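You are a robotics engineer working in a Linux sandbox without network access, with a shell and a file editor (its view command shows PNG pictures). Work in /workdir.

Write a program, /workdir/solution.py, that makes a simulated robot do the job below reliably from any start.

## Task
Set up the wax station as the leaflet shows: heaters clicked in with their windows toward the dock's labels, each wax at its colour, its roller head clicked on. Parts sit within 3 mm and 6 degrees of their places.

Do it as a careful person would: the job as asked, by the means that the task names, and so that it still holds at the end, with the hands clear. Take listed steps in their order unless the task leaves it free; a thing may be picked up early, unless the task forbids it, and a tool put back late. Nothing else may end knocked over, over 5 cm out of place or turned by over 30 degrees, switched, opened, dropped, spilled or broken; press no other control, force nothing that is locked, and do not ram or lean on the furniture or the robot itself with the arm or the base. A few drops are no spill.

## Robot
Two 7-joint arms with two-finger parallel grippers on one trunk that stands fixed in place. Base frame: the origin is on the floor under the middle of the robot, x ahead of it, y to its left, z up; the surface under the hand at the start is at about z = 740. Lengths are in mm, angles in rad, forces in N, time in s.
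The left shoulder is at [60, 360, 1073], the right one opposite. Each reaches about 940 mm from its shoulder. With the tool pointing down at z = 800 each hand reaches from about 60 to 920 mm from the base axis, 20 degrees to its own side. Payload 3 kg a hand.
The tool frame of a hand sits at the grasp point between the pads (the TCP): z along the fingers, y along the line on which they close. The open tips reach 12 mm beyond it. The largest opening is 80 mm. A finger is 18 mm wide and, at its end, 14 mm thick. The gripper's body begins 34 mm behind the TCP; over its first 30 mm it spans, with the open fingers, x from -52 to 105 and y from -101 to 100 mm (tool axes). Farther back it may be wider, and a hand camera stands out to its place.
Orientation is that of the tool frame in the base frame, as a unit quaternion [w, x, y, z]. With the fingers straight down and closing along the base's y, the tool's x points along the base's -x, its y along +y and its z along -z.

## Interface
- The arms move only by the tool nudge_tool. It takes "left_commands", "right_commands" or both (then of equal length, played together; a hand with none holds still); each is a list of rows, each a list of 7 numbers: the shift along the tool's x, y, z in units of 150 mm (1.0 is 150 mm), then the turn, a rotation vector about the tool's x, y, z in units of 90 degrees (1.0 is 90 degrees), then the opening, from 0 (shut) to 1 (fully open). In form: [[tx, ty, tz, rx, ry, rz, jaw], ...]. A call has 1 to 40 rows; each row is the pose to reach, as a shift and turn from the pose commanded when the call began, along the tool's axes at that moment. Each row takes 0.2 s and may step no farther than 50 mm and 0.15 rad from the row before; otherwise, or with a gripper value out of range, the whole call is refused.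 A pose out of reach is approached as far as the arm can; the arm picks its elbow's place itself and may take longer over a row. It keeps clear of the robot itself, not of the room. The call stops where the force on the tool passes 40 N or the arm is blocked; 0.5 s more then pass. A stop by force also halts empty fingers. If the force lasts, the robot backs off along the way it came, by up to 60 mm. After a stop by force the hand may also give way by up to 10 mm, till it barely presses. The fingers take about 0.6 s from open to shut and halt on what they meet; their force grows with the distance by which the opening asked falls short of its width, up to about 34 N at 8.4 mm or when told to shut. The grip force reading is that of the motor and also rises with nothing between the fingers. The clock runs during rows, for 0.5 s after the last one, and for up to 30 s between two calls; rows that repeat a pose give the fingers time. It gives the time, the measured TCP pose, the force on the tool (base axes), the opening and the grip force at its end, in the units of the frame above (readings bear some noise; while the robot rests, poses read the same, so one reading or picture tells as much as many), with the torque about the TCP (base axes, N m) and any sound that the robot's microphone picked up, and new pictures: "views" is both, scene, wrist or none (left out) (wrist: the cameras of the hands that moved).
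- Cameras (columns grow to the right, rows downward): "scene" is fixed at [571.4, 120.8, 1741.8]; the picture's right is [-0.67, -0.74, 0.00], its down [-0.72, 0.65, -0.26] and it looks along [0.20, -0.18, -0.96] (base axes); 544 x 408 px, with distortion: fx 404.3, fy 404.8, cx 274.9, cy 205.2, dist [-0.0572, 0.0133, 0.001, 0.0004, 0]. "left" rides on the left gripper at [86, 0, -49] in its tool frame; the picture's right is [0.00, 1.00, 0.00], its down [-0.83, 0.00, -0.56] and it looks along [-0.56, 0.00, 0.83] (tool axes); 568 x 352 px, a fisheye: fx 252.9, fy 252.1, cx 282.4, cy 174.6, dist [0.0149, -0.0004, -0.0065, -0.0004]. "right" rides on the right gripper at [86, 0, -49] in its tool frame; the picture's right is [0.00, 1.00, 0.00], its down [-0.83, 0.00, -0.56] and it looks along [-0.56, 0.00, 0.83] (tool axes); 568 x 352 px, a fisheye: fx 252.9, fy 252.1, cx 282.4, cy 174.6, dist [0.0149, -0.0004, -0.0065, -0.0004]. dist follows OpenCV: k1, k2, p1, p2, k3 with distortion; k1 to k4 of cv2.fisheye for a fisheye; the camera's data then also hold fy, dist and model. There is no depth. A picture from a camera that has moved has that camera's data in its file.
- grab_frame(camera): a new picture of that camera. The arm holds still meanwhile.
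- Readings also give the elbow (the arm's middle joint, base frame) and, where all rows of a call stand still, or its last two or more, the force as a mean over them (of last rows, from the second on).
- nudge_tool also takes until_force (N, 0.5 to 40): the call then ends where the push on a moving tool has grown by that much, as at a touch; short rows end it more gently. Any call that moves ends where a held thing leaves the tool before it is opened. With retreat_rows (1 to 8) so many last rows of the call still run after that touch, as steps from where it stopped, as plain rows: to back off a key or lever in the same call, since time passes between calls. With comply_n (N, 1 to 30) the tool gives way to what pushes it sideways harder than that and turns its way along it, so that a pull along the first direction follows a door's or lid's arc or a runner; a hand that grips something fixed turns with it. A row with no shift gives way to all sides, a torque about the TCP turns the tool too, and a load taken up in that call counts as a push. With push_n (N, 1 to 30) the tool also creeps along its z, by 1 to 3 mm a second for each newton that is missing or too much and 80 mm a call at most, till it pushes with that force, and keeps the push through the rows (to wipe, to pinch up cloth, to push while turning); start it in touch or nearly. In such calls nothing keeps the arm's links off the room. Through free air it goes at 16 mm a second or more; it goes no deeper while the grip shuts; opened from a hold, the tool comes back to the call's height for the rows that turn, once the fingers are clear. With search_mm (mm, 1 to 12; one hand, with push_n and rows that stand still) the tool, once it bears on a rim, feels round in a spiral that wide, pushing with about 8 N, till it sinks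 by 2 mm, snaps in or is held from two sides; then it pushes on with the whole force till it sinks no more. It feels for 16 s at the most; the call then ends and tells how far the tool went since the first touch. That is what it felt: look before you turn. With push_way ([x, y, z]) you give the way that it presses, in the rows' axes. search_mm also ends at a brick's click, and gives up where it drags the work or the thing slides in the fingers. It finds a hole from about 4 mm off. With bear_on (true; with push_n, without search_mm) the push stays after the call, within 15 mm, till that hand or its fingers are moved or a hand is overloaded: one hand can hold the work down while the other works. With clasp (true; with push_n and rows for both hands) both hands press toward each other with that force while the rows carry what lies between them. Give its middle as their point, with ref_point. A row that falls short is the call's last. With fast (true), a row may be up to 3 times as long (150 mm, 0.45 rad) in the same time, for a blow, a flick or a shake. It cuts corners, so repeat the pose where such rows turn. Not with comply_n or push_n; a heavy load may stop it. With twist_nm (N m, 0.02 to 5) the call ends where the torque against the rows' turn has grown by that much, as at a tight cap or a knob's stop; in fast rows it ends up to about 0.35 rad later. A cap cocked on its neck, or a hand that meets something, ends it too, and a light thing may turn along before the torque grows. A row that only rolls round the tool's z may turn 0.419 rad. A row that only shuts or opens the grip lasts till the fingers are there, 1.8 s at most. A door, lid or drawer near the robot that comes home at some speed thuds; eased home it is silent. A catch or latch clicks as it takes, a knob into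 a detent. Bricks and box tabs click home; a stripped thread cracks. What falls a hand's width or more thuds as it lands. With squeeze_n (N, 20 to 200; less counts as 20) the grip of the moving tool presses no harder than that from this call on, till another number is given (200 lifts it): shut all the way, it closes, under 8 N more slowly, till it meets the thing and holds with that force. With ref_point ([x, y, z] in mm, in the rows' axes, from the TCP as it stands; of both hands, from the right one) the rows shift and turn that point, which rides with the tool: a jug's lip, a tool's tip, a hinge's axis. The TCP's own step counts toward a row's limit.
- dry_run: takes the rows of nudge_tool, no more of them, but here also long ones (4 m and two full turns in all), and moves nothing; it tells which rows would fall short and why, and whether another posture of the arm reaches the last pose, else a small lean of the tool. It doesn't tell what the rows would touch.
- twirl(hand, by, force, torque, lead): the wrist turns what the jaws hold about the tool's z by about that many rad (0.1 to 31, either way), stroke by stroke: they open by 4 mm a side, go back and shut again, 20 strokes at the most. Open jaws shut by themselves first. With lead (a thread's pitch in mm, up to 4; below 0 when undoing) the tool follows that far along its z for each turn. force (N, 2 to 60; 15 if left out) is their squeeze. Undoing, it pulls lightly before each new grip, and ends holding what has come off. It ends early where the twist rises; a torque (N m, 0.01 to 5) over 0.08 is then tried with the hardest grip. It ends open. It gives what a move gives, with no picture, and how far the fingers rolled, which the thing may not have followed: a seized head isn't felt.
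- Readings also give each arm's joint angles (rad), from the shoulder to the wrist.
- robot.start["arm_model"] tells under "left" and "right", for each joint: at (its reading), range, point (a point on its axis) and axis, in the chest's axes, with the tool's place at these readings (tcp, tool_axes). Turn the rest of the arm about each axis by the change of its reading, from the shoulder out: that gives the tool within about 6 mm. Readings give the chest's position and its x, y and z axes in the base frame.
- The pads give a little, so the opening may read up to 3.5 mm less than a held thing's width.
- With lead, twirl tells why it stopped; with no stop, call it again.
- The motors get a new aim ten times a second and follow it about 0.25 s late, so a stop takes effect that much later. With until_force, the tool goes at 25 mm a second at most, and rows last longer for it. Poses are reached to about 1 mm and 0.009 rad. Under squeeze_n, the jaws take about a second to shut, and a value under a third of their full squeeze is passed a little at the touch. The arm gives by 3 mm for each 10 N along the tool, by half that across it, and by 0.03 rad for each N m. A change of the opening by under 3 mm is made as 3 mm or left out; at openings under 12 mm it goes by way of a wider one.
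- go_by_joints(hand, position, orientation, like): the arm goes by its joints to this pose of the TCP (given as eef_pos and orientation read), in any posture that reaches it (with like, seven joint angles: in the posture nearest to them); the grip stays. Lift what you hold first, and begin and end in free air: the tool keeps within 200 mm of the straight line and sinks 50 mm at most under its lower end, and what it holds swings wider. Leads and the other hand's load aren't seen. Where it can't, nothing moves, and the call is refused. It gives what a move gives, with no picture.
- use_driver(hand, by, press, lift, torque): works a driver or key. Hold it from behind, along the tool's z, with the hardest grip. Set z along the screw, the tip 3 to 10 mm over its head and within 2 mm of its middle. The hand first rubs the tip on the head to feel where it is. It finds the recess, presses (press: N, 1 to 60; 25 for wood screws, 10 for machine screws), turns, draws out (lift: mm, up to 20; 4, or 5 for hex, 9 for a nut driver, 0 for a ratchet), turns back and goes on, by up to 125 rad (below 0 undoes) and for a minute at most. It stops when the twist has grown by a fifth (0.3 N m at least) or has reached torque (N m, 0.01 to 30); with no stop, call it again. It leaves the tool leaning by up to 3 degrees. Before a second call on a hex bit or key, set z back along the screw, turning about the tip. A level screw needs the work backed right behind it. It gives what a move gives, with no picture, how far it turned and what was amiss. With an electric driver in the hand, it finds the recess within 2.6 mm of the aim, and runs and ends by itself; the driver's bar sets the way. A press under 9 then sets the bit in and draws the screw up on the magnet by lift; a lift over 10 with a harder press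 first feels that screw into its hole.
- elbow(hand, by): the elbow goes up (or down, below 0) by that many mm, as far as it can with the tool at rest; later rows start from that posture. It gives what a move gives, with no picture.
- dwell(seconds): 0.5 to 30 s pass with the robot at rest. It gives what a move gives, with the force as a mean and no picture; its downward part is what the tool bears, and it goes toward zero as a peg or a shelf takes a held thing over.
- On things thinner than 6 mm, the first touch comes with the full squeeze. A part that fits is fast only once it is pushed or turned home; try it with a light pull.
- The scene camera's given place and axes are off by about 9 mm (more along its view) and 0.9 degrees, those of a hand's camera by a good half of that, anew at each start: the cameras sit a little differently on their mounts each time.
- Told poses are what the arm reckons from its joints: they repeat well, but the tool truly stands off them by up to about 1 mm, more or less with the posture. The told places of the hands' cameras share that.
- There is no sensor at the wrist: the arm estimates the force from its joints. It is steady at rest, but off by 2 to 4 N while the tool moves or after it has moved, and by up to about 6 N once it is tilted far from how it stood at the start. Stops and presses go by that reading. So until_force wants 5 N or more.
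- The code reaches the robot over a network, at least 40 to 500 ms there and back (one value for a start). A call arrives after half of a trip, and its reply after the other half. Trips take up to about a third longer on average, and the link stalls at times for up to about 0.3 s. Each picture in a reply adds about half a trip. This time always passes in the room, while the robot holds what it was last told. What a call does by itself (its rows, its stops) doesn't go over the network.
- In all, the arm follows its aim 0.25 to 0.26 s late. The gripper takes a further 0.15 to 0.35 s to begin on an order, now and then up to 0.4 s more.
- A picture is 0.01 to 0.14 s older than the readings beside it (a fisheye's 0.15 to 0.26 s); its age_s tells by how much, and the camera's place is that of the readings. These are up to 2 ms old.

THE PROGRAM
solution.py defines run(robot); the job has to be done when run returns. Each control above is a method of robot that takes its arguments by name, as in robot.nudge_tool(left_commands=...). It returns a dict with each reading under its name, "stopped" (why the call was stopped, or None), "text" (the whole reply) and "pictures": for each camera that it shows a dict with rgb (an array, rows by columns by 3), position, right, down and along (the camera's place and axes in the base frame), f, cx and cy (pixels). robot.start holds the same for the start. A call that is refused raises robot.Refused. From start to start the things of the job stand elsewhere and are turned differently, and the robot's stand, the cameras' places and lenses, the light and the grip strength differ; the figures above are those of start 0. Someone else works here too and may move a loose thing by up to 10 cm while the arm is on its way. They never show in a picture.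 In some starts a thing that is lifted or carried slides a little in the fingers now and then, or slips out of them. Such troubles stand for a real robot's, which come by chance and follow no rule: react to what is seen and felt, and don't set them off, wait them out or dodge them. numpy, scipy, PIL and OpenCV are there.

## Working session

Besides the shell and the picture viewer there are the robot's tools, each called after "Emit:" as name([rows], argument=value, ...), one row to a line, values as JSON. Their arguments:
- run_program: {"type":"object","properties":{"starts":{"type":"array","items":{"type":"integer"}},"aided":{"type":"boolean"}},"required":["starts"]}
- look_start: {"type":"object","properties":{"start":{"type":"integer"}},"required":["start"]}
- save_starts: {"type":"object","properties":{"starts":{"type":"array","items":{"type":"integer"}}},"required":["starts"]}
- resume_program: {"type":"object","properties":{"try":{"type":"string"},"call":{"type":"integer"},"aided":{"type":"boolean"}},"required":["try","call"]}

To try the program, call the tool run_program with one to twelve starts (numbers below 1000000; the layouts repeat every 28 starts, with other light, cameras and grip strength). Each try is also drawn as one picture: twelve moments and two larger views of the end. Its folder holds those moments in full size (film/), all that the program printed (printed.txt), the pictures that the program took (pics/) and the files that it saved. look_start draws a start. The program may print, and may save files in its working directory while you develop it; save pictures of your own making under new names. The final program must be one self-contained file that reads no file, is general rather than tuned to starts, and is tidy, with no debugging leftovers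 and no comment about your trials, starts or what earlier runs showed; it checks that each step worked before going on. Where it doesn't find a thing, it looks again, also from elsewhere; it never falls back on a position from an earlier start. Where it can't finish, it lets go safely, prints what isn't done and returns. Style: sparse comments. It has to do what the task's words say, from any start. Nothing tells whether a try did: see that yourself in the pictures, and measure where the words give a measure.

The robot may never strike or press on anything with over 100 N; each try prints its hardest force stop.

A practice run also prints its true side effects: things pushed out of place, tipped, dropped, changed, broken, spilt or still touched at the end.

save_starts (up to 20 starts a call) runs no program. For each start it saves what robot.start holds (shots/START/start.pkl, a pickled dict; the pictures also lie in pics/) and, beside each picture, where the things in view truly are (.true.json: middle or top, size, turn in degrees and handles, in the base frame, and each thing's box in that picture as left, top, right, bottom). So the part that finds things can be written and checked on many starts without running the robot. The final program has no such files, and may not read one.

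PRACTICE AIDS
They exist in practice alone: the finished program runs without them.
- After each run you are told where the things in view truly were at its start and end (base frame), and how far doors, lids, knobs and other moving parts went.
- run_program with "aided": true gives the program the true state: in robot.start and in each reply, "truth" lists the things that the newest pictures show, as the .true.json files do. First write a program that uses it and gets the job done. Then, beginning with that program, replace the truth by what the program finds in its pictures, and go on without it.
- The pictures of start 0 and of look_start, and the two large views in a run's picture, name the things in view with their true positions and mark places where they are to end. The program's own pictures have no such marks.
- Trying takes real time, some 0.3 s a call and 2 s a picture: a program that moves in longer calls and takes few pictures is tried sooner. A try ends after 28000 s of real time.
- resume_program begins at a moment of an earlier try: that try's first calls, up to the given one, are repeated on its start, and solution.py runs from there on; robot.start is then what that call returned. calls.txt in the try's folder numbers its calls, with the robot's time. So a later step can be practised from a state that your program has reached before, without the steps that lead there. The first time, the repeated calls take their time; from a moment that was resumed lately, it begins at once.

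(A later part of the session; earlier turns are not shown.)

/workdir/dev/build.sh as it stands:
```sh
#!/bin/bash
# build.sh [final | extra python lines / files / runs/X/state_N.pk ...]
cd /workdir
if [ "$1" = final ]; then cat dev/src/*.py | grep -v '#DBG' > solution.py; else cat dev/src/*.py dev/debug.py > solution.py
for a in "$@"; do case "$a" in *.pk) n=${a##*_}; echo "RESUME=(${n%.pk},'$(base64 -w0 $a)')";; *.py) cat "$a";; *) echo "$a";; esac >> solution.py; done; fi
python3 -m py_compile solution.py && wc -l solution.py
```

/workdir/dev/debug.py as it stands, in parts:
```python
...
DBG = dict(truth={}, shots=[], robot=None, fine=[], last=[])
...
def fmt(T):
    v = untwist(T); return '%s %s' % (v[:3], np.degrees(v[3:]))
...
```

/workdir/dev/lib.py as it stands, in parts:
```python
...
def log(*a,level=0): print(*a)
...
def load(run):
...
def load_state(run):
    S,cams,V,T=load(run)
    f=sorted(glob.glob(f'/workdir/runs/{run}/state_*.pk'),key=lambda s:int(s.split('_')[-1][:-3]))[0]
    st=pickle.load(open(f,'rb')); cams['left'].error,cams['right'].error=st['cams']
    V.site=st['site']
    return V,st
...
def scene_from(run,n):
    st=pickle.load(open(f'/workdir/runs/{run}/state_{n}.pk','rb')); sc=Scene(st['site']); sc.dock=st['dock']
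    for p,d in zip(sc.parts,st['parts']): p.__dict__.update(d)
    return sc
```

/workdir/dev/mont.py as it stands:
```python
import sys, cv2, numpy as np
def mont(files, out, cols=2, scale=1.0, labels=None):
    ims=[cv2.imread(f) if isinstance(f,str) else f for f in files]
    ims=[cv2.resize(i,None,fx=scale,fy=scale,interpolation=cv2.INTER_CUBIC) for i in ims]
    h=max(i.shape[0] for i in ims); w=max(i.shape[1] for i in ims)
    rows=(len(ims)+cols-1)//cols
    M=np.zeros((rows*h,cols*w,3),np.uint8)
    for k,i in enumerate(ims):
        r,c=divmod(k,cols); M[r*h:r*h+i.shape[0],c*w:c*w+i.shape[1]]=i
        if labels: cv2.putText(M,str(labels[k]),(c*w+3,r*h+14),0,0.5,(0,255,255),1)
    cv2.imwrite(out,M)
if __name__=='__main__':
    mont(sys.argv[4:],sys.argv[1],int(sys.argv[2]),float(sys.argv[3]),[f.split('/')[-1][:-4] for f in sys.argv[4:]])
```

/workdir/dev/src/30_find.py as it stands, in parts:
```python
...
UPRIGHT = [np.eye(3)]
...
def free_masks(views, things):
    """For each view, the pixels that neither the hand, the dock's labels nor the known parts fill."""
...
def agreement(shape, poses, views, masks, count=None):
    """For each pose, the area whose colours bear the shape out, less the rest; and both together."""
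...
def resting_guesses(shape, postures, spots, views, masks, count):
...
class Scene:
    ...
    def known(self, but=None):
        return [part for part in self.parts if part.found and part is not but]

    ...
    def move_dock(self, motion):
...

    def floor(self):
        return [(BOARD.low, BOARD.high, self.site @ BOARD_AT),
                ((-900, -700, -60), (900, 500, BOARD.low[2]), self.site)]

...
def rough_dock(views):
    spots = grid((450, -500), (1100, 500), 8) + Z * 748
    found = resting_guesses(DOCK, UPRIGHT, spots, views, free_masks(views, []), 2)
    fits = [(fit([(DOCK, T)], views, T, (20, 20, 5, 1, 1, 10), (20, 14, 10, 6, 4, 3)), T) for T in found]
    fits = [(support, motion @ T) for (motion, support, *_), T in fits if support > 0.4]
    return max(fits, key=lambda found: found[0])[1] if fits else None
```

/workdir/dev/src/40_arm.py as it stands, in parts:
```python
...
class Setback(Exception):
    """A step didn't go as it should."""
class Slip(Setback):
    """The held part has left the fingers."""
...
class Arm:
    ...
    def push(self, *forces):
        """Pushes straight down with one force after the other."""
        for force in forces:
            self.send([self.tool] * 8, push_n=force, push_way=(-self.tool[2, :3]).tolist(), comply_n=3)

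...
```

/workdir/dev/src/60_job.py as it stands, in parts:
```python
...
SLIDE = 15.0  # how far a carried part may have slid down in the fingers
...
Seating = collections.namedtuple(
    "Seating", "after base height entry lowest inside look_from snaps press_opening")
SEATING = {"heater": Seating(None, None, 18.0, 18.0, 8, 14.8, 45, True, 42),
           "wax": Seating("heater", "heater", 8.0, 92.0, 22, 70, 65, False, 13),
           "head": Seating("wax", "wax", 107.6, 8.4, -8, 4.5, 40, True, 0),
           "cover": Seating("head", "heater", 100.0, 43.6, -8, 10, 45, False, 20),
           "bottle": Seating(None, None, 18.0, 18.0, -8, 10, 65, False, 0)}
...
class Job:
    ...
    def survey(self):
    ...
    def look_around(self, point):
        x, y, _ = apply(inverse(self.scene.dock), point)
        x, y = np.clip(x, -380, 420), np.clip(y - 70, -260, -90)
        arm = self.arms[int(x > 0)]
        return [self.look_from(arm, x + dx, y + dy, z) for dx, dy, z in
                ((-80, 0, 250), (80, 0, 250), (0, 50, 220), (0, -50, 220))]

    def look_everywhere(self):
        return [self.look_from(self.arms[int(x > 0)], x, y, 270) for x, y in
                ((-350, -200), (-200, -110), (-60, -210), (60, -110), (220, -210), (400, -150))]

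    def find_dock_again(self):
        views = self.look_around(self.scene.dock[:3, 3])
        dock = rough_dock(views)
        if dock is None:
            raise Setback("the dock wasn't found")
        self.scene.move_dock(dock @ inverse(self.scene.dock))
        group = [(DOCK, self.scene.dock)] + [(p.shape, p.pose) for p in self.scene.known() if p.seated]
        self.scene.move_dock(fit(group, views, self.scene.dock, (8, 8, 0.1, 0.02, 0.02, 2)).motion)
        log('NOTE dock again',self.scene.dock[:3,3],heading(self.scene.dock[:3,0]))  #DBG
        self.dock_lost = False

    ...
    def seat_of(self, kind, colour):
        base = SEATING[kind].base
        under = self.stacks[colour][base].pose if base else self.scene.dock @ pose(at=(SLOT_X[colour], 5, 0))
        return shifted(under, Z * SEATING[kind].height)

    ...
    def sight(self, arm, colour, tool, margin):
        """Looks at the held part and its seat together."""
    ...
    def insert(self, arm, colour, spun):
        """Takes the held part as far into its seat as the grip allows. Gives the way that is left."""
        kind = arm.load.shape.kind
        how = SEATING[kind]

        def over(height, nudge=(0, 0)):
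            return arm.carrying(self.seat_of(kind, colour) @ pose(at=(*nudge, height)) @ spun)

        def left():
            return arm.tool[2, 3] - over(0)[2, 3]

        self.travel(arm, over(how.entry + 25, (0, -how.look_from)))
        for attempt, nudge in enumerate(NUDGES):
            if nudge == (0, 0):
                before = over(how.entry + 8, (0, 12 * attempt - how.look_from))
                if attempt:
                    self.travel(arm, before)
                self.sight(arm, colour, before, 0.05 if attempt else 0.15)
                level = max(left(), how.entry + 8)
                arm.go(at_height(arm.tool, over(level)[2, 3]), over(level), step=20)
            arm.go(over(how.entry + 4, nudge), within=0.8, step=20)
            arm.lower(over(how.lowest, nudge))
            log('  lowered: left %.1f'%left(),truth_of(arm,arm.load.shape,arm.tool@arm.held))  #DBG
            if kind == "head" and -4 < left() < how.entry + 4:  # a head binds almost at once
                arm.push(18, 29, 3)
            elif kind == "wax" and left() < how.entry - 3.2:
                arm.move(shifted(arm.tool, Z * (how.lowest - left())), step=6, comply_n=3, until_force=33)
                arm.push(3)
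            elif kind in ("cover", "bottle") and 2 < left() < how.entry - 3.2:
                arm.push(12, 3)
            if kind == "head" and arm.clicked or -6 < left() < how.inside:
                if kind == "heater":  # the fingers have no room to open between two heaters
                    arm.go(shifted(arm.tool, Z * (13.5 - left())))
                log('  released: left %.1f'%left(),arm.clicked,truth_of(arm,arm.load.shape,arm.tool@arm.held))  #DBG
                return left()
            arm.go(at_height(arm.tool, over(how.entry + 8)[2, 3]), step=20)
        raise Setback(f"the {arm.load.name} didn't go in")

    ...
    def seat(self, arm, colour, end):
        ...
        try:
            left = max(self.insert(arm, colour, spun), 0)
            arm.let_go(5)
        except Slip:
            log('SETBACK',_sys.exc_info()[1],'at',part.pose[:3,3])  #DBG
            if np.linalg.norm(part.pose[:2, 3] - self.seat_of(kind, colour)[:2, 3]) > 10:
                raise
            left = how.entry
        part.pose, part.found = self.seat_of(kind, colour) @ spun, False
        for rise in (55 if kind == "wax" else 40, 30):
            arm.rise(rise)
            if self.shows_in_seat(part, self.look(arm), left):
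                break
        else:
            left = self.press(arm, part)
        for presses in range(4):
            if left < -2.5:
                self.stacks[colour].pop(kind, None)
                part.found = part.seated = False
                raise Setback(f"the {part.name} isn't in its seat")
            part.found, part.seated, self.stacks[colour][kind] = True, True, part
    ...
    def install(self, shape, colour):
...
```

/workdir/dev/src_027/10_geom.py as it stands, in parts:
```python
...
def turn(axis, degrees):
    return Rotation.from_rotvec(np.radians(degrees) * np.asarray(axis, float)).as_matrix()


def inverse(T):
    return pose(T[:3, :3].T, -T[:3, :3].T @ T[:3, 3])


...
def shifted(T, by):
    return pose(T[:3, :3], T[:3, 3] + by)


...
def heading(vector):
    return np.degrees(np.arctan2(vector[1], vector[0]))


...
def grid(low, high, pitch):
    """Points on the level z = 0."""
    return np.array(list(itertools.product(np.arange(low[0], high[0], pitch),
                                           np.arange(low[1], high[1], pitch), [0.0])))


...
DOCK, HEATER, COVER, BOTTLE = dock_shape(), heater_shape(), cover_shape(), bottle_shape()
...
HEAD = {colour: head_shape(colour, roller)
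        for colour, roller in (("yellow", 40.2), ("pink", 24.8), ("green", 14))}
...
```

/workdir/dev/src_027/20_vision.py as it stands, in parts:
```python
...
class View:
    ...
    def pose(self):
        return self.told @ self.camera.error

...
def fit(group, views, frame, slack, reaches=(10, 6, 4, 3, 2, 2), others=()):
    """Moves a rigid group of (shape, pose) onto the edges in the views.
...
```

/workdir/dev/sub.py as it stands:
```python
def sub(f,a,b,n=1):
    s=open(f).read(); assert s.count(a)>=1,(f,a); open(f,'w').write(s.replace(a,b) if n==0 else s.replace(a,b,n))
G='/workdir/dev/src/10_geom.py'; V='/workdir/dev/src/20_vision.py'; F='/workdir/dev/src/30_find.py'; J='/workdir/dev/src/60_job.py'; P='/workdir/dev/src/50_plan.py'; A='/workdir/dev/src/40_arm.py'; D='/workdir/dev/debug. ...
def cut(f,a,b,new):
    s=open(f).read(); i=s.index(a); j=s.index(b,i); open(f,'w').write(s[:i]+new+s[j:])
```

View /tmp/a.png

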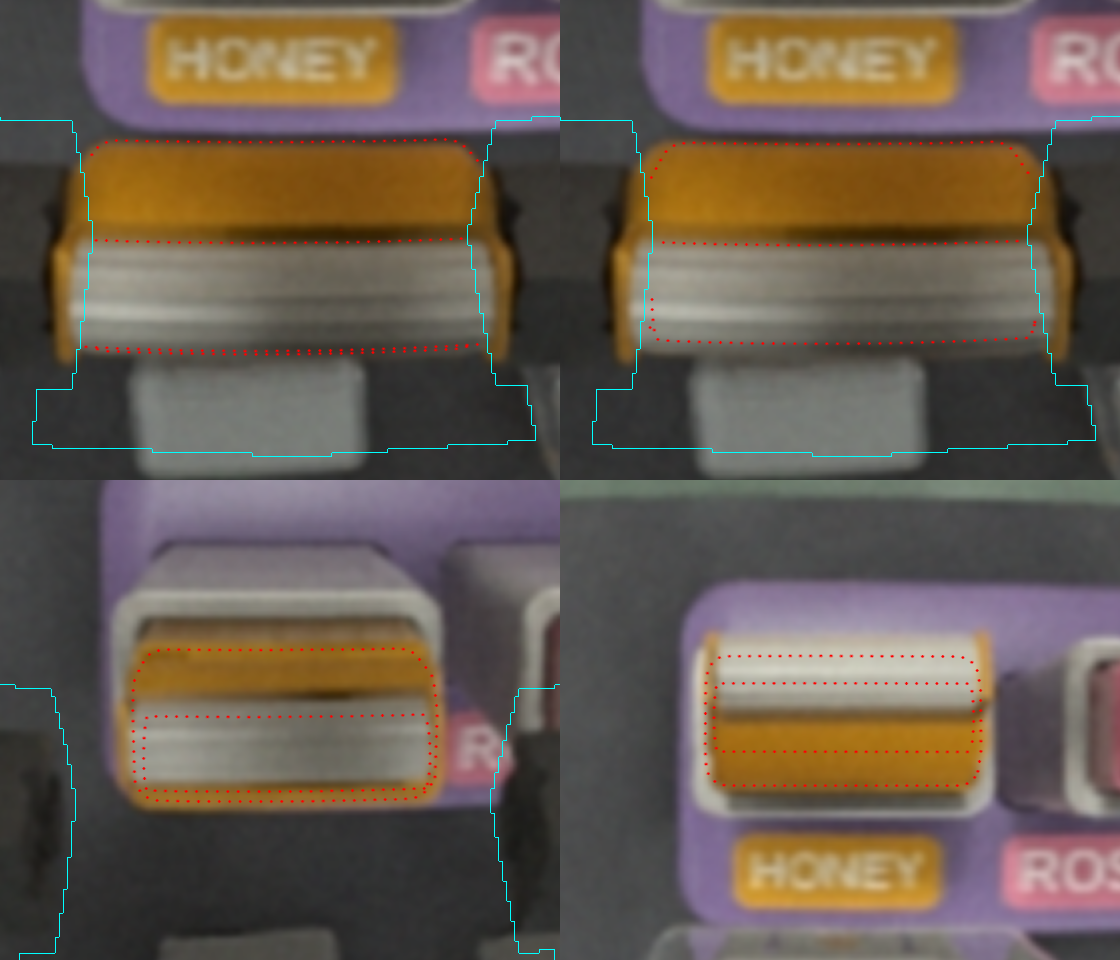

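```bash
cd /workdir; cat > /tmp/s.py <<'EOF'
import glob,re,numpy as np
low=[];
for f in sorted(glob.glob('runs/02[3-7]*/fine.txt')+glob.glob('runs/03*/fine.txt')):
    L=[l for l in open(f).read().split('\n') if not l.startswith('    ') or 'shot' in l]; kind=None
    for i,l in enumerate(L):
        if l.startswith('====='): kind=l.split()[1]
        if 'in hand' in l and ('SLID' in l or 'UNSEEN' in l):
            nxt=[x.strip()[:32] for x in L[i+1:i+9] if 'lowered' in x or 'released' in x or 'SETBACK' in x][:2]
            if 'head' in l: print(f[5:17],L[i-1].strip()[:9],re.sub(r' at \[.*','',l.strip())[8:],nxt)
        if kind=='head' and 'lowered' in l: low.append((float(l.split()[2]), 'released' in L[i+1] and L[i+1].split()[3]))
        if kind=='head' and 'released' in l and 'False' in l: print('NOCLICK',f,l)
a=np.array([x[0] for x in low if x[1]=='True']); print(len(a),np.percentile(a,[0,2,10,50,90,98,100])); print([x for x in low if x[1]!='True'])
EOF
python3 /tmp/s.py
```

```text
025_start26/ [shot 162 green roller head 0.26 0.79 SLID change [-0.   0.6 -3.9] [-1.5  0.  -0. ] ['lowered: left 6.8 at [856.9 -27.', 'released: left -0.6 True at [857']
032_start409 [shot 50  yellow roller head 0.59 0.82 SLID change [-0.  -2.2 -9.1] [ 2.9  0.  -0.1] ['lowered: left -1.1', 'released: left -1.0 False']
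NOCLICK runs/032_start409/fine.txt   released: left -1.0 False 
115 [ 4.8    5.312  6.04   6.9    7.8    9.204 11.   ]
[(6.7, False), (6.5, False), (6.9, False), (6.9, False), (6.1, False), (6.7, False), (5.6, False), (7.9, False), (8.6, False), (6.4, False), (7.7, False), (7.8, False), (6.8, False), (7.8, False), (7.5, False), (5.9, False), (9.1, False), (7.3, False), (6.9, False), (-1.1, 'False')]
```

```bash
cd /workdir; sed -n 1,150p dev/src/30_find.py | grep -v '^$' | sed -n '5,125p'; cat > /tmp/v.py <<'EOF'
exec(open('/workdir/dev/lib.py').read())
V,st=load_state('032_start409'); sc=scene_from('032_start409',438)
views=[V[i] for i in range(76,80)]
spots = grid((450, -500), (1100, 500), 8) + Z * 748
found = resting_guesses(DOCK, UPRIGHT, spots, views, free_masks(views, []), 2)
for T in found:
    f=fit([(DOCK, T)], views, T, (20, 20, 5, 1, 1, 10), (20, 14, 10, 6, 4, 3)); print(T[:3,3],heading(T[:3,0]),f.support,(f.motion@T)[:3,3],heading((f.motion@T)[:3,0]))
    group = [(DOCK, sc.dock)] + [(p.shape, p.pose) for p in sc.known() if p.seated]
    M=T@inverse(sc.dock); g=[(s,M@P) for s,P in group]
    f=fit(g, views, T, (20, 20, 5, 1, 1, 10), (20, 14, 10, 6, 4, 3)); print('  group',f.support,(f.motion@T)[:3,3],heading((f.motion@T)[:3,0]))
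f=fit(group, views, sc.dock, (8, 8, 0.1, 0.02, 0.02, 2)); print(f.support,(f.motion@sc.dock)[:3,3], sc.dock[:3,3])
EOF
python3 /tmp/v.py
```

```text
           "head": [ON_FACE, turn(X, 118), ON_SIDE], "cover": [ON_FACE, ON_SIDE, ON_TOP]}
def free_masks(views, things):
    """For each view, the pixels that neither the hand, the dock's labels nor the known parts fill."""
    masks = [view.mask.copy() for view in views]
    for shape, T in things:
        boxes = [(shape.low - 1, shape.high + 1)]
        if shape is DOCK:
            boxes = [(mark.points.min(0) - 2, mark.points.max(0) + 2)
                     for mark in shape.marks if mark.colour != "shade"]
        for (view, mask), box in itertools.product(zip(views, masks), boxes):
            view.draw(mask, apply(T, box_corners(*box)), 0)
    return masks
def rivals(shape, things, T=None):
    """The things that look like the shape, and those that stand high enough to hide it at a pose."""
    lowest = np.inf if T is None else apply(T, shape.corners)[:, 2].min()
    return [(other, place) for other, place in things
            if other is DOCK or other.colour == shape.colour
            or apply(place, other.corners)[:, 2].max() > lowest + 5]
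def pixel_indices(view, points):
    pixels = np.clip(view.project(points).round(), 0, np.array(view.mask.shape[::-1]) - 1)
    return pixels[..., 1].astype(int), pixels[..., 0].astype(int)
def agreement(shape, poses, views, masks, count=None):
    """For each pose, the area whose colours bear the shape out, less the rest; and both together."""
    points, normals, colours = (column[:count] for column in shape.paint)
    points = points @ poses[:, :3, :3].transpose(0, 2, 1) + poses[:, None, :3, 3]
    normals = normals @ poses[:, :3, :3].transpose(0, 2, 1)
    if shape.kind == "cover":  # only its level faces catch the light
        normals = Z * (np.abs(normals[..., 2:]) > 0.55)
    score, area = np.zeros((2, len(poses)))
    for view, mask in zip(views, masks):
        toward = view.pose[:3, 3] - points.mean(1)
        weights = np.einsum("npi,ni->np", normals, toward / np.sum(toward ** 2, 1)[:, None])
        n, p = np.nonzero(weights > 0)
        rows, columns = pixel_indices(view, points[n, p])
        weights = weights[n, p] * mask[rows, columns] * 300 / len(colours)
        score += np.bincount(n, weights * (2 * view.colours[rows, columns, colours[p]] - 1), len(poses))
        area += np.bincount(n, weights, len(poses))
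    return score, area
def likely_spots(shape, levels, spots, views, masks, count):
    """The spots over which the views agree on the shape's colour at these heights."""
    around = np.array([turn(Z, 135 * k)[0] for k in range(len(levels))])
    points = spots[:, None] + np.outer(levels, Z) + 0.4 * shape.size.min() * around
    own, white = COLOURS.index(shape.colour), COLOURS.index("white")
    share = 0.5 if white in shape.paint[2] else 0.0
    total, seen = np.zeros((2, len(spots)))
    for view, mask in zip(views, masks):
        rows, columns = pixel_indices(view, points)
        like = np.maximum(view.colours[rows, columns, own], share * view.colours[rows, columns, white])
        total += np.mean(mask[rows, columns] * like, 1, dtype=float)
        seen += np.mean(mask[rows, columns], 1)
    merit = total / (seen + 0.5)
    best = np.argsort(-merit)[:count]
    return spots[best[merit[best] > 0.25]]
def resting(shape, rotation, spot):
    """The pose of a shape that is turned so and rests with its middle over the spot."""
    height = np.max((shape.middle - shape.corners) @ rotation[2])
    return pose(rotation, spot + Z * height - rotation @ shape.middle)
def distinct(shape, poses, views, masks, count):
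    """The best of the poses that are all unlike each other."""
    scores, found = agreement(shape, poses, views, masks, 400)[0], []
    for k in np.argsort(-scores):
        if len(found) == count or scores[k] < max(0.4 * scores.max(), 0):
            break
        if all(np.linalg.norm(apply(poses[k], shape.middle) - apply(T, shape.middle)) > 14
               or degrees_between(poses[k], T) > 30 for T in found):
            found.append(poses[k])
    return found
def climb(shape, T, views, masks):
    """Slides and turns a resting shape to where it explains more of the colours."""
    for step in (8, 8, 5, 3, 2):
        middle = apply(T, shape.middle)
        poses = np.array([pose(turn(Z, 2 * yaw), middle + (x, y, 0)) @ shifted(T, -middle)
                          for x, y, yaw in itertools.product((-step, 0, step), repeat=3)])
        T = poses[agreement(shape, poses, views, masks, 300)[0].argmax()]
    return T
def tumble(shape, T, views, masks):
    """Like climb, for a shape that is free to rise and to lean."""
    random = np.random.default_rng(0)
    for step in (8, 8, 6, 6, 4, 4, 3, 2):
        middle = pose(at=apply(T, shape.middle))
        changes = random.normal(0, 0.5 * step, (80, 6)) * np.r_[1, 1, 1, np.radians([3, 3, 3])]
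        poses = np.array([T, *(middle @ twist(change) @ inverse(middle) @ T for change in changes)])
        T = poses[agreement(shape, poses, views, masks, 300)[0].argmax()]
    return T
def best_of(shape, poses, improve, views, masks, count):
    """The poses that explain the most of the colours, once they are improved."""
    if not poses:
        return []
    poses = np.array(poses)
    scores = [agreement(shape, poses[k:k + 1000], views, masks, 90)[0] for k in range(0, len(poses), 1000)]
    poses = poses[np.argsort(-np.concatenate(scores))[:500]]
    poses = [improve(shape, T, views, masks) for T in distinct(shape, poses, views, masks, count + 2)]
    return distinct(shape, np.array(poses), views, masks, count) if poses else []
def resting_guesses(shape, postures, spots, views, masks, count):
    poses = []
    for posture in postures:
        levels = np.full(4, 0.98) if shape.kind == "cover" else np.linspace(0.15, 0.95, 8)
        levels = levels * np.ptp(shape.corners @ posture[2])
        period = 180 if abs(posture[2, 2]) > 0.9 and shape.kind != "dock" else 360
        turned = [resting(shape, turn(Z, yaw) @ posture, 0) for yaw in range(0, period, 12)]
        poses += [shifted(T, spot) for spot in likely_spots(shape, levels, spots, views, masks, 160)
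                  for T in turned]
    return best_of(shape, poses, climb, views, masks, count)
def leaning_guesses(shape, spots, views, masks, count):
    middles = (spots[:, None] + np.outer(np.arange(16, 170, 8), Z)).reshape(-1, 3)
    levels = np.linspace(-0.3, 0.3, 6) * shape.size.min()
    middles = likely_spots(shape, levels, middles, views, masks, 60)
    turns = Rotation.random(200 * len(middles) + 1, random_state=0).as_matrix()
    poses = [pose(R, middle - R @ shape.middle) for R, middle in zip(turns, np.repeat(middles, 200, 0))]
    return best_of(shape, poses, tumble, views, masks, count)
def nearest_views(shape, T, views, others, count):
    """The views that show the most of a shape."""
    points = apply(T, shape.paint[0][:60])
    merits = [np.mean(view.shows(view.project(points)) & ~hidden(view.pose[:3, 3], points, others))
              / np.linalg.norm(view.pose[:3, 3] - T[:3, 3]) for view in views]
    return [views[k] for k in np.argsort(merits)[::-1][:count] if merits[k] > 0]Traceback (most recent call last):
  File "/tmp/v.py", line 11, in <module>
    f=fit(group, views, sc.dock, (8, 8, 0.1, 0.02, 0.02, 2)); print(f.support,(f.motion@sc.dock)[:3,3], sc.dock[:3,3])
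          ^^^^^
NameError: name 'group' is not defined
```

```bash
cd /workdir; cat > /tmp/e.py <<'EOF'
exec(open('/workdir/dev/sub.py').read())
sub(J,'''        views = self.look_around(self.scene.dock[:3, 3])
        dock = rough_dock(views)
        if dock is None:
            raise Setback("the dock wasn't found")
        self.scene.move_dock(dock @ inverse(self.scene.dock))
        group = [(DOCK, self.scene.dock)] + [(p.shape, p.pose) for p in self.scene.known() if p.seated]
        self.scene.move_dock(fit(group, views, self.scene.dock, (8, 8, 0.1, 0.02, 0.02, 2)).motion)
''','''        motion, support = self.scene.dock_motion(self.look_around(self.scene.dock[:3, 3]))
        if support < 0.35:
            motion, support = self.scene.dock_motion(self.look_everywhere())
        if support < 0.35:
            raise Setback("the dock wasn't found")
        self.scene.move_dock(motion)
''')
sub(F,'''    def floor(self):
''','''    def dock_motion(self, views):
        """How the dock has moved with all that stands in it, and how well the views bear that out."""
        group = [(DOCK, self.dock)] + [(part.shape, part.pose) for part in self.known() if part.seated]
        motions = np.array([self.dock @ pose(turn(Z, yaw), spot) @ inverse(self.dock)
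                            for spot in grid((-120, -120), (121, 121), 10) for yaw in range(-32, 33, 8)])
        masks = free_masks(views, [])
        scores = sum(agreement(shape, motions @ T, views, masks, 80)[0] for shape, T in group)
        fits = []
        for motion in (np.eye(4), *motions[np.argsort(-scores)[:4]]):
            found = fit([(shape, motion @ T) for shape, T in group], views, motion @ self.dock,
                        (10, 10, 0.1, 0.02, 0.02, 5), (14, 10, 6, 4, 3, 2))
            fits.append((found.motion @ motion, found.support))
        return max(fits, key=lambda found: found[1])

    def floor(self):
''')
sub(J,'''        kind = arm.load.shape.kind
        how = SEATING[kind]

        def over(''','''        kind, gripped = arm.load.shape.kind, arm.held
        how = SEATING[kind]

        def over(''')
sub(J,'''                self.sight(arm, colour, before, 0.05 if attempt else 0.15)
''','''                self.sight(arm, colour, before, 0.15 if not attempt else 1 if kind == "head" else 0.05)
''')
sub(J,'''            if kind == "head" and -4 < left() < how.entry + 4:  # a head binds almost at once
                arm.push(18, 29, 3)
''','''            if kind == "head" and 3 < left() < how.entry + 4:  # a head binds almost at once
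                arm.push(18, 29, 3)
            elif kind == "head":  # the touch tells better than a picture how far it has slid
                T = arm.tool @ gripped
                slide = np.clip(T[2, 3] - self.seat_of(kind, colour)[2, 3] - how.entry + 1.5, 0, SLIDE)
                arm.held = inverse(arm.tool) @ shifted(T, -Z * slide)
                log('NOTE felt slide %.1f'%slide)  #DBG
''')
sub(J,'''            if kind == "head" and arm.clicked or -6 < left() < how.inside:
''','''            if arm.clicked if kind == "head" else -6 < left() < how.inside:
''')
sub(J,'''        part.pose, part.found = self.seat_of(kind, colour) @ spun, False
        for rise''','''        part.pose, part.found = self.seat_of(kind, colour) @ spun, False
        if kind == "head" and not arm.clicked:  # pressed from above it would cock, so it is gripped anew
            part.pose, part.found = shifted(part.pose, Z * how.entry), True
            raise Slip(f"the {part.name} was left loose on its wax")
        for rise''')
sub(J,'''"head": Seating("wax", "wax", 107.6, 8.4, -8, 4.5, 40, True, 0)''','''"head": Seating("wax", "wax", 107.6, 8.4, -8, None, 40, True, 0)''')
EOF
python3 /tmp/e.py
cat > /tmp/v.py <<'EOF'
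exec(open('/workdir/dev/lib.py').read())
V,st=load_state('032_start409')
views=[V[i] for i in range(76,80)]; rng=np.random.default_rng(0)
for keep in (9,6,3,0):
  for k in range(4):
    sc=scene_from('032_start409',438); true=sc.dock
    order=[p for kind in ('heater','wax','head') for p in sc.parts if p.seated and p.shape.kind==kind]
    for p in order[keep:]: p.found=p.seated=False
    a=rng.uniform(0,6.3); M=true@pose(turn(Z,rng.uniform(-20,20)*(k>0)),np.r_[np.cos(a),np.sin(a),0]*33*k)@inverse(true); sc.move_dock(M)
    t=time.time(); m,s=sc.dock_motion(views); print(keep,k,'%.2f'%s,fmt(inverse(true)@m@sc.dock),'%.1fs'%(time.time()-t))
import resource; print(resource.getrusage(resource.RUSAGE_SELF).ru_maxrss/1e3)
EOF
python3 /tmp/v.py
```

```text
9 0 0.62 [-0.1   0.72  0.09] [ 0.    0.   -0.63] 3.7s
9 1 0.62 [-0.1   0.72  0.09] [ 0.    0.   -0.63] 3.5s
9 2 0.62 [-0.11  0.72  0.09] [ 0.    0.   -0.63] 3.8s
9 3 0.62 [-0.1   0.72  0.09] [ 0.    0.   -0.63] 3.8s
6 0 0.61 [-0.13  0.63  0.04] [ 0.01  0.   -0.62] 2.5s
6 1 0.62 [-0.13  0.63  0.04] [ 0.01 -0.   -0.63] 2.6s
6 2 0.61 [-0.13  0.63  0.04] [ 0.01  0.   -0.62] 2.7s
6 3 0.61 [-0.13  0.63  0.04] [ 0.01 -0.   -0.62] 2.8s
3 0 0.52 [-0.14  0.77  0.03] [ 0.   -0.   -0.63] 1.7s
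3 1 0.52 [-0.15  0.77  0.03] [ 0.   -0.   -0.63] 1.7s
3 2 0.52 [-0.15  0.77  0.03] [ 0.   -0.   -0.63] 1.6s
3 3 0.52 [-0.14  0.77  0.03] [ 0.   -0.   -0.63] 1.7s
0 0 0.57 [-0.16  0.81  0.03] [ 0.    0.   -0.62] 0.9s
0 1 0.57 [-0.15  0.81  0.03] [ 0.    0.   -0.62] 0.8s
0 2 0.57 [-0.16  0.81  0.03] [ 0.    0.   -0.62] 0.7s
0 3 0.57 [-0.15  0.81  0.03] [ 0.    0.   -0.62] 0.8s
385.944
```

```bash
cd /workdir; dev/build.sh runs/032_start409/state_265.pk
```

```text
2085 solution.py
```

Emit:
resume_program(try="032_start409", call=265)

```text
start 409: the program ran to its end; ended at 816 s after 194 calls; force stops 0; side effects: none; picture: runs/033_start409/film.png
truly, at the start (base frame, mm): wax heater dock middle [855.0, 19.0, 766.0], turned -89.0 degrees; honey wax cartridge middle [769.0, -232.0, 806.0], turned -95.0 degrees; clear roller cover middle [733.0, 128.0, 772.0], turned -85.0 degrees; rose wax cartridge middle [859.0, -242.0, 806.0], turned -85.0 degrees; clear roller cover middle [722.0, 32.0, 772.0], turned -162.0 degrees; aloe wax cartridge middle [690.0, -292.0, 806.0], turned 177.0 degrees; clear roller cover middle [732.0, -51.0, 772.0], turned 180.0 degrees; after wax oil bottle middle [673.0, -143.0, 804.0], turned -89.0 degrees; roll-on heater middle [671.0, 272.0, 798.0], turned -81.0 degrees; yellow roller head middle [654.0, 56.0, 762.0], turned -84.0 degrees; roll-on heater middle [761.0, 261.0, 798.0], turned -94.0 degrees; pink roller head middle [656.0, -34.0, 762.0], turned -97.0 degrees; roll-on heater middle [851.0, 274.0, 798.0], turned -86.0 degrees; green roller head middle [653.0, 146.0, 762.0], turned -89.0 degrees; wax station board middle [770.0, 18.0, 744.0], turned -89.0 degrees
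truly, at the end (base frame, mm): wax heater dock middle [855.0, 20.0, 766.0], turned -89.0 degrees; honey wax cartridge middle [858.0, 124.0, 832.0], turned -89.0 degrees; clear roller cover middle [858.0, 125.0, 890.0], turned -89.0 degrees; rose wax cartridge middle [859.0, 49.0, 832.0], turned -90.0 degrees; clear roller cover middle [860.0, -25.0, 890.0], turned -89.0 degrees; aloe wax cartridge middle [860.0, -25.0, 832.0], turned -89.0 degrees; clear roller cover middle [859.0, 50.0, 890.0], turned -90.0 degrees; after wax oil bottle middle [861.0, -95.0, 822.0], turned 91.0 degrees; roll-on heater middle [861.0, -25.0, 816.0], turned -89.0 degrees; yellow roller head middle [859.0, 125.0, 896.0], turned -89.0 degrees; roll-on heater middle [858.0, 125.0, 816.0], turned -89.0 degrees; pink roller head middle [859.0, 49.0, 896.0], turned -90.0 degrees; roll-on heater middle [860.0, 50.0, 816.0], turned -90.0 degrees; green roller head middle [860.0, -25.0, 896.0], turned -88.0 degrees; scrap tray middle [885.0, -375.0, 752.0], turned -90.0 degrees
restored [array([ 0.3,  0.1, -0.4]), array([0. , 0.3, 0.1])]
```

```bash
cd /workdir; grep  "=====\|SETBACK\|NOTE\|^plan\|released\|pressed\|lowered\|in hand" runs/033_start409/fine.txt | sed -n '7,22p' | cut -c1-150
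cat > dev/x_perch.py <<'EOF'

def _work(self):
    self.survey(); arm = self.arms[0]; arm.jaw = 51
    part = [p for p in self.scene.parts if p.name == 'yellow roller head'][0]
    part.pose, part.found = shifted(self.seat_of('head', 'yellow'), Z * 8.4), True
    self.install(HEAD['yellow'], 'yellow')
    self.dock_lost = True
    self.install(HEAD['pink'], 'pink')
Job.work = _work
EOF
python3 - <<'EOF'
import shutil; shutil.copy('/workdir/runs/032_start409/state_265.pk','/tmp/state_287.pk')
EOF
dev/build.sh /tmp/state_287.pk dev/x_perch.py
```

```text
===== head yellow
plan yellow roller head left c2.4 az   6 t 35^ L521 -> az   1 t 35^ L646 h18 SEAT
  in hand yellow roller head 0.58 0.83 SLID change [ 0.1 -2.1 -9.5] [ 3.6 -0.1 -0.1] at [813.5 124.2 902.7] yaw -89 tilt 4
  lowered: left -1.8 
NOTE felt slide 0.6
  in hand yellow roller head 0.41 0.76 0.76 UNSEEN
  lowered: left 7.3 
  released: left 1.8 True 
===== head pink
plan pink roller head left c0.4 az  -7 t 40^ L558 -> az   1 t 40^ L667 h18 SEAT
  in hand pink roller head 0.68 0.69 change [-0.3  0.4  0.5] [-0.  -0.   0.1] at [819.5  49.3 912.3] yaw -89 tilt 0
  lowered: left 6.2 
  released: left 1.5 True 
===== head green
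plan green roller head right c0.0 az   1 t 40^ L631 -> az   1 t 40^ L676 h18 SEAT
  in hand green roller head 0.76 0.77 change [-0.6  0.2  0.4] [ 0.  -0.   0.1] at [819.4 -24.7 913.2] yaw -89 tilt 0
2094 solution.py
```

Emit:
resume_program(try="032_start409", call=287)

```text
start 409: the program ran to its end; ended at 593 s after 56 calls; force stops 0; side effects: none; picture: runs/034_start409/film.png
truly, at the start (base frame, mm): wax heater dock middle [855.0, 19.0, 766.0], turned -89.0 degrees; honey wax cartridge middle [769.0, -232.0, 806.0], turned -95.0 degrees; clear roller cover middle [733.0, 128.0, 772.0], turned -85.0 degrees; rose wax cartridge middle [859.0, -242.0, 806.0], turned -85.0 degrees; clear roller cover middle [722.0, 32.0, 772.0], turned -162.0 degrees; aloe wax cartridge middle [690.0, -292.0, 806.0], turned 177.0 degrees; clear roller cover middle [732.0, -51.0, 772.0], turned 180.0 degrees; after wax oil bottle middle [673.0, -143.0, 804.0], turned -89.0 degrees; roll-on heater middle [671.0, 272.0, 798.0], turned -81.0 degrees; yellow roller head middle [654.0, 56.0, 762.0], turned -84.0 degrees; roll-on heater middle [761.0, 261.0, 798.0], turned -94.0 degrees; pink roller head middle [656.0, -34.0, 762.0], turned -97.0 degrees; roll-on heater middle [851.0, 274.0, 798.0], turned -86.0 degrees; green roller head middle [653.0, 146.0, 762.0], turned -89.0 degrees; wax station board middle [770.0, 18.0, 744.0], turned -89.0 degrees
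truly, at the end (base frame, mm): wax heater dock middle [855.0, 19.0, 766.0], turned -89.0 degrees; honey wax cartridge middle [859.0, 124.0, 832.0], turned -89.0 degrees; clear roller cover middle [733.0, 128.0, 772.0], turned -85.0 degrees; rose wax cartridge middle [860.0, 49.0, 832.0], turned -90.0 degrees; clear roller cover middle [722.0, 32.0, 772.0], turned -162.0 degrees; aloe wax cartridge middle [860.0, -26.0, 832.0], turned -89.0 degrees; clear roller cover middle [732.0, -51.0, 772.0], turned 180.0 degrees; after wax oil bottle middle [673.0, -143.0, 804.0], turned -89.0 degrees; roll-on heater middle [861.0, -25.0, 816.0], turned -89.0 degrees; yellow roller head middle [859.0, 124.0, 897.0], turned -90.0 degrees; roll-on heater middle [858.0, 125.0, 816.0], turned -89.0 degrees; pink roller head middle [860.0, 49.0, 896.0], turned -89.0 degrees; roll-on heater middle [860.0, 50.0, 816.0], turned -90.0 degrees; green roller head middle [653.0, 146.0, 762.0], turned -89.0 degrees; scrap tray middle [885.0, -375.0, 752.0], turned -90.0 degrees
restored [array([ 244.6, -332.8, -102.1]), array([-238.9, -433.5,  115.3])]
Not done: the head at the green label isn't in place.
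Not done: the cover at the yellow label isn't in place.
Not done: the cover at the pink label isn't in place.
Not done: the cover at the green label isn't in place.
Not done: the bottle at the blue label isn't in place.
```

```bash
cd /workdir; grep  "=====\|SETBACK\|NOTE\|^plan\|released\|pressed\|lowered\|in hand\|before grip\|in seat" runs/034_start409/fine.txt | cut -c1-150; echo; grep -h "SETBACK\|NOTE\|UNSEEN\|SLID\|clings" runs/032_start40[4-8]/fine.txt runs/032_start41*/fine.txt | cut -c1-120; grep -B3 -A3 "passed its limit" runs/032_start411/fine.txt | sed "s/q \[[^]]*\]//; s/'push_way': \[[^]]*\]//" | cut -c1-190
```

```text
plan yellow roller head left c3.1 az   1 t 40^ L637 -> az   1 t 40^ L638 h18 SEAT
  before grip yellow roller head 0.37 shown 1.00 moved [2.3 0.6 3.3] at [861.3 125.3 907.4] yaw -88 tilt 10
  before grip yellow roller head 0.52 shown 1.00 moved [ 0.9 -1.5  0.7] at [862.2 125.5 908.1] yaw -86 tilt 10
  in hand yellow roller head 0.54 0.80 SLID change [-0.1 -2.9 -5.9] [-3.9  0.  -0. ] at [815.3 124.2 906.7] yaw -89 tilt 4
  lowered: left 5.5 
  released: left 0.3 True 
  in seat yellow roller head 0.0 0.83 0.96 [1.2 0.1 1.1]
NOTE dock again [854.2  20.  748.4] -89.16658439670046
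plan pink roller head left c0.4 az  -7 t 40^ L558 -> az   1 t 40^ L666 h18 SEAT
  before grip pink roller head 0.84 shown 1.00 moved [-1.  -0.7  0. ] at [654.6 -33.9 762.3] yaw -97 tilt 0
  before grip pink roller head 0.86 shown 1.00 moved [0.6 1.  0. ] at [655.2 -32.9 762.3] yaw -97 tilt 0
  in hand pink roller head 0.70 0.73 change [-0.4  0.6  1.3] [-0. -0.  0.] at [820.   50.6 913. ] yaw -89 tilt 0
  lowered: left 7.9 
  released: left 1.6 True 
  in seat pink roller head 0.0 0.83 0.96 [0.9 0.3 2. ]

SETBACK things aren't where they were
SETBACK things aren't where they were
  clings? 0.22 rests 0.93
SETBACK things aren't where they were
  clings? 0.11 rests 0.93
  in hand heater 0.71 0.90 SLID change [ 0.2  0.6 -0.7] [0.7 0.1 0.3] at [808.4 -16.6 854.1] yaw -90 tilt 1
  in hand honey wax 0.56 0.81 SLID change [ 0.5 -0.5  1.9] [-0.5 -0.1 -0. ] at [ 752.2 -432.3  774. ] yaw -180 tilt 91
  clings? 0.24 rests 0.84
  clings? 0.24 rests 0.69
SETBACK the cover slipped out at [790.5  -6.5 839.7]
SETBACK the cover slipped out
  in hand cover 0.63 0.88 SLID change [-0.2 -1.9 -0.4] [-1.5  0.1 -0.1] at [813.7 -24.9 941.1] yaw -90 tilt 1
  clings? 0.23 rests 0.71
  in hand heater 0.69 0.85 SLID change [0.6 0.1 1.8] [-1. -0.  0.] at [814.5 122.8 855.7] yaw -89 tilt 1
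  clings? 0.21 rests 0.77
  in hand heater 0.61 0.80 SLID change [-0.4 -0.8  0.6] [-0.9  0.4  0.1] at [814.4 125.4 854.4] yaw -90 tilt 1
  in hand cover 0.32 0.82 SLID change [-0.1  4.5  1.2] [ 1.7  0.2 -0. ] at [727.   24.1 793.6] yaw 89 tilt 2
  clings? 0.24 rests 0.77
  in hand honey wax 0.53 0.89 SLID change [0.1 2.2 0.6] [ 1.2  0.3 -0.4] at [776.3 143.8 828.6] yaw -91 tilt 1
SETBACK things aren't where they were
SETBACK things aren't where they were
  in hand cover 0.30 0.84 SLID change [ 0.7  0.6 -4.9] [ 1.1 -0.3  0.1] at [815.4  49.9 936.2] yaw -90 tilt 1
  clings? 0.12 rests 0.89
    [shot 16 call 37]
    r 11 {} jaw 20 -> [831.1 -60.9 973.9] off [ 0.3 -0.7 -2.8] 0.5 F [ 0.4 -0.5  0.8] op 20.0  59.1  
    r 7 {'until_force': 8} jaw 20 -> [830.5 -60.8 806.3] off [-0.3 -0.6 -0.4] 0.3 F [ 1.  -0.5 -0.5] op 20.0  66.5  
    r 15 {'until_force': 8} jaw 20 -> [830.3 -60.6 798.8] off [-0.5 -0.4 22.1] 0.4 F [-0.4  1.1  0.2] op 20.0  68.2 stopped in row 6 (right hand): the force on the tool passed its limit at 4
    r 8 {'push_n': 5, , 'comply_n': 3} jaw 20 -> [830.3 -60.5 798.8] off [0.  0.1 0. ] 0.2 F [-2.1  0.   4.8] op 20.2  70.4  
    r 10 {} jaw 20 -> [830.5 -61.1 975.4] off [ 0.2 -0.6 -3.4] 0.2 F [-0.6  0.9  0.1] op 20.0  73.0  
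    r 1 {} jaw 20 -> [830.6 -60.  979.2] off [0.3 0.5 0.4] 0.1 F [-1.   1.6 -0.6] op 20.0  73.7  
```

```bash
cd /workdir; cp -r dev/src dev/src_035; dev/build.sh
```

```text
2084 solution.py
```

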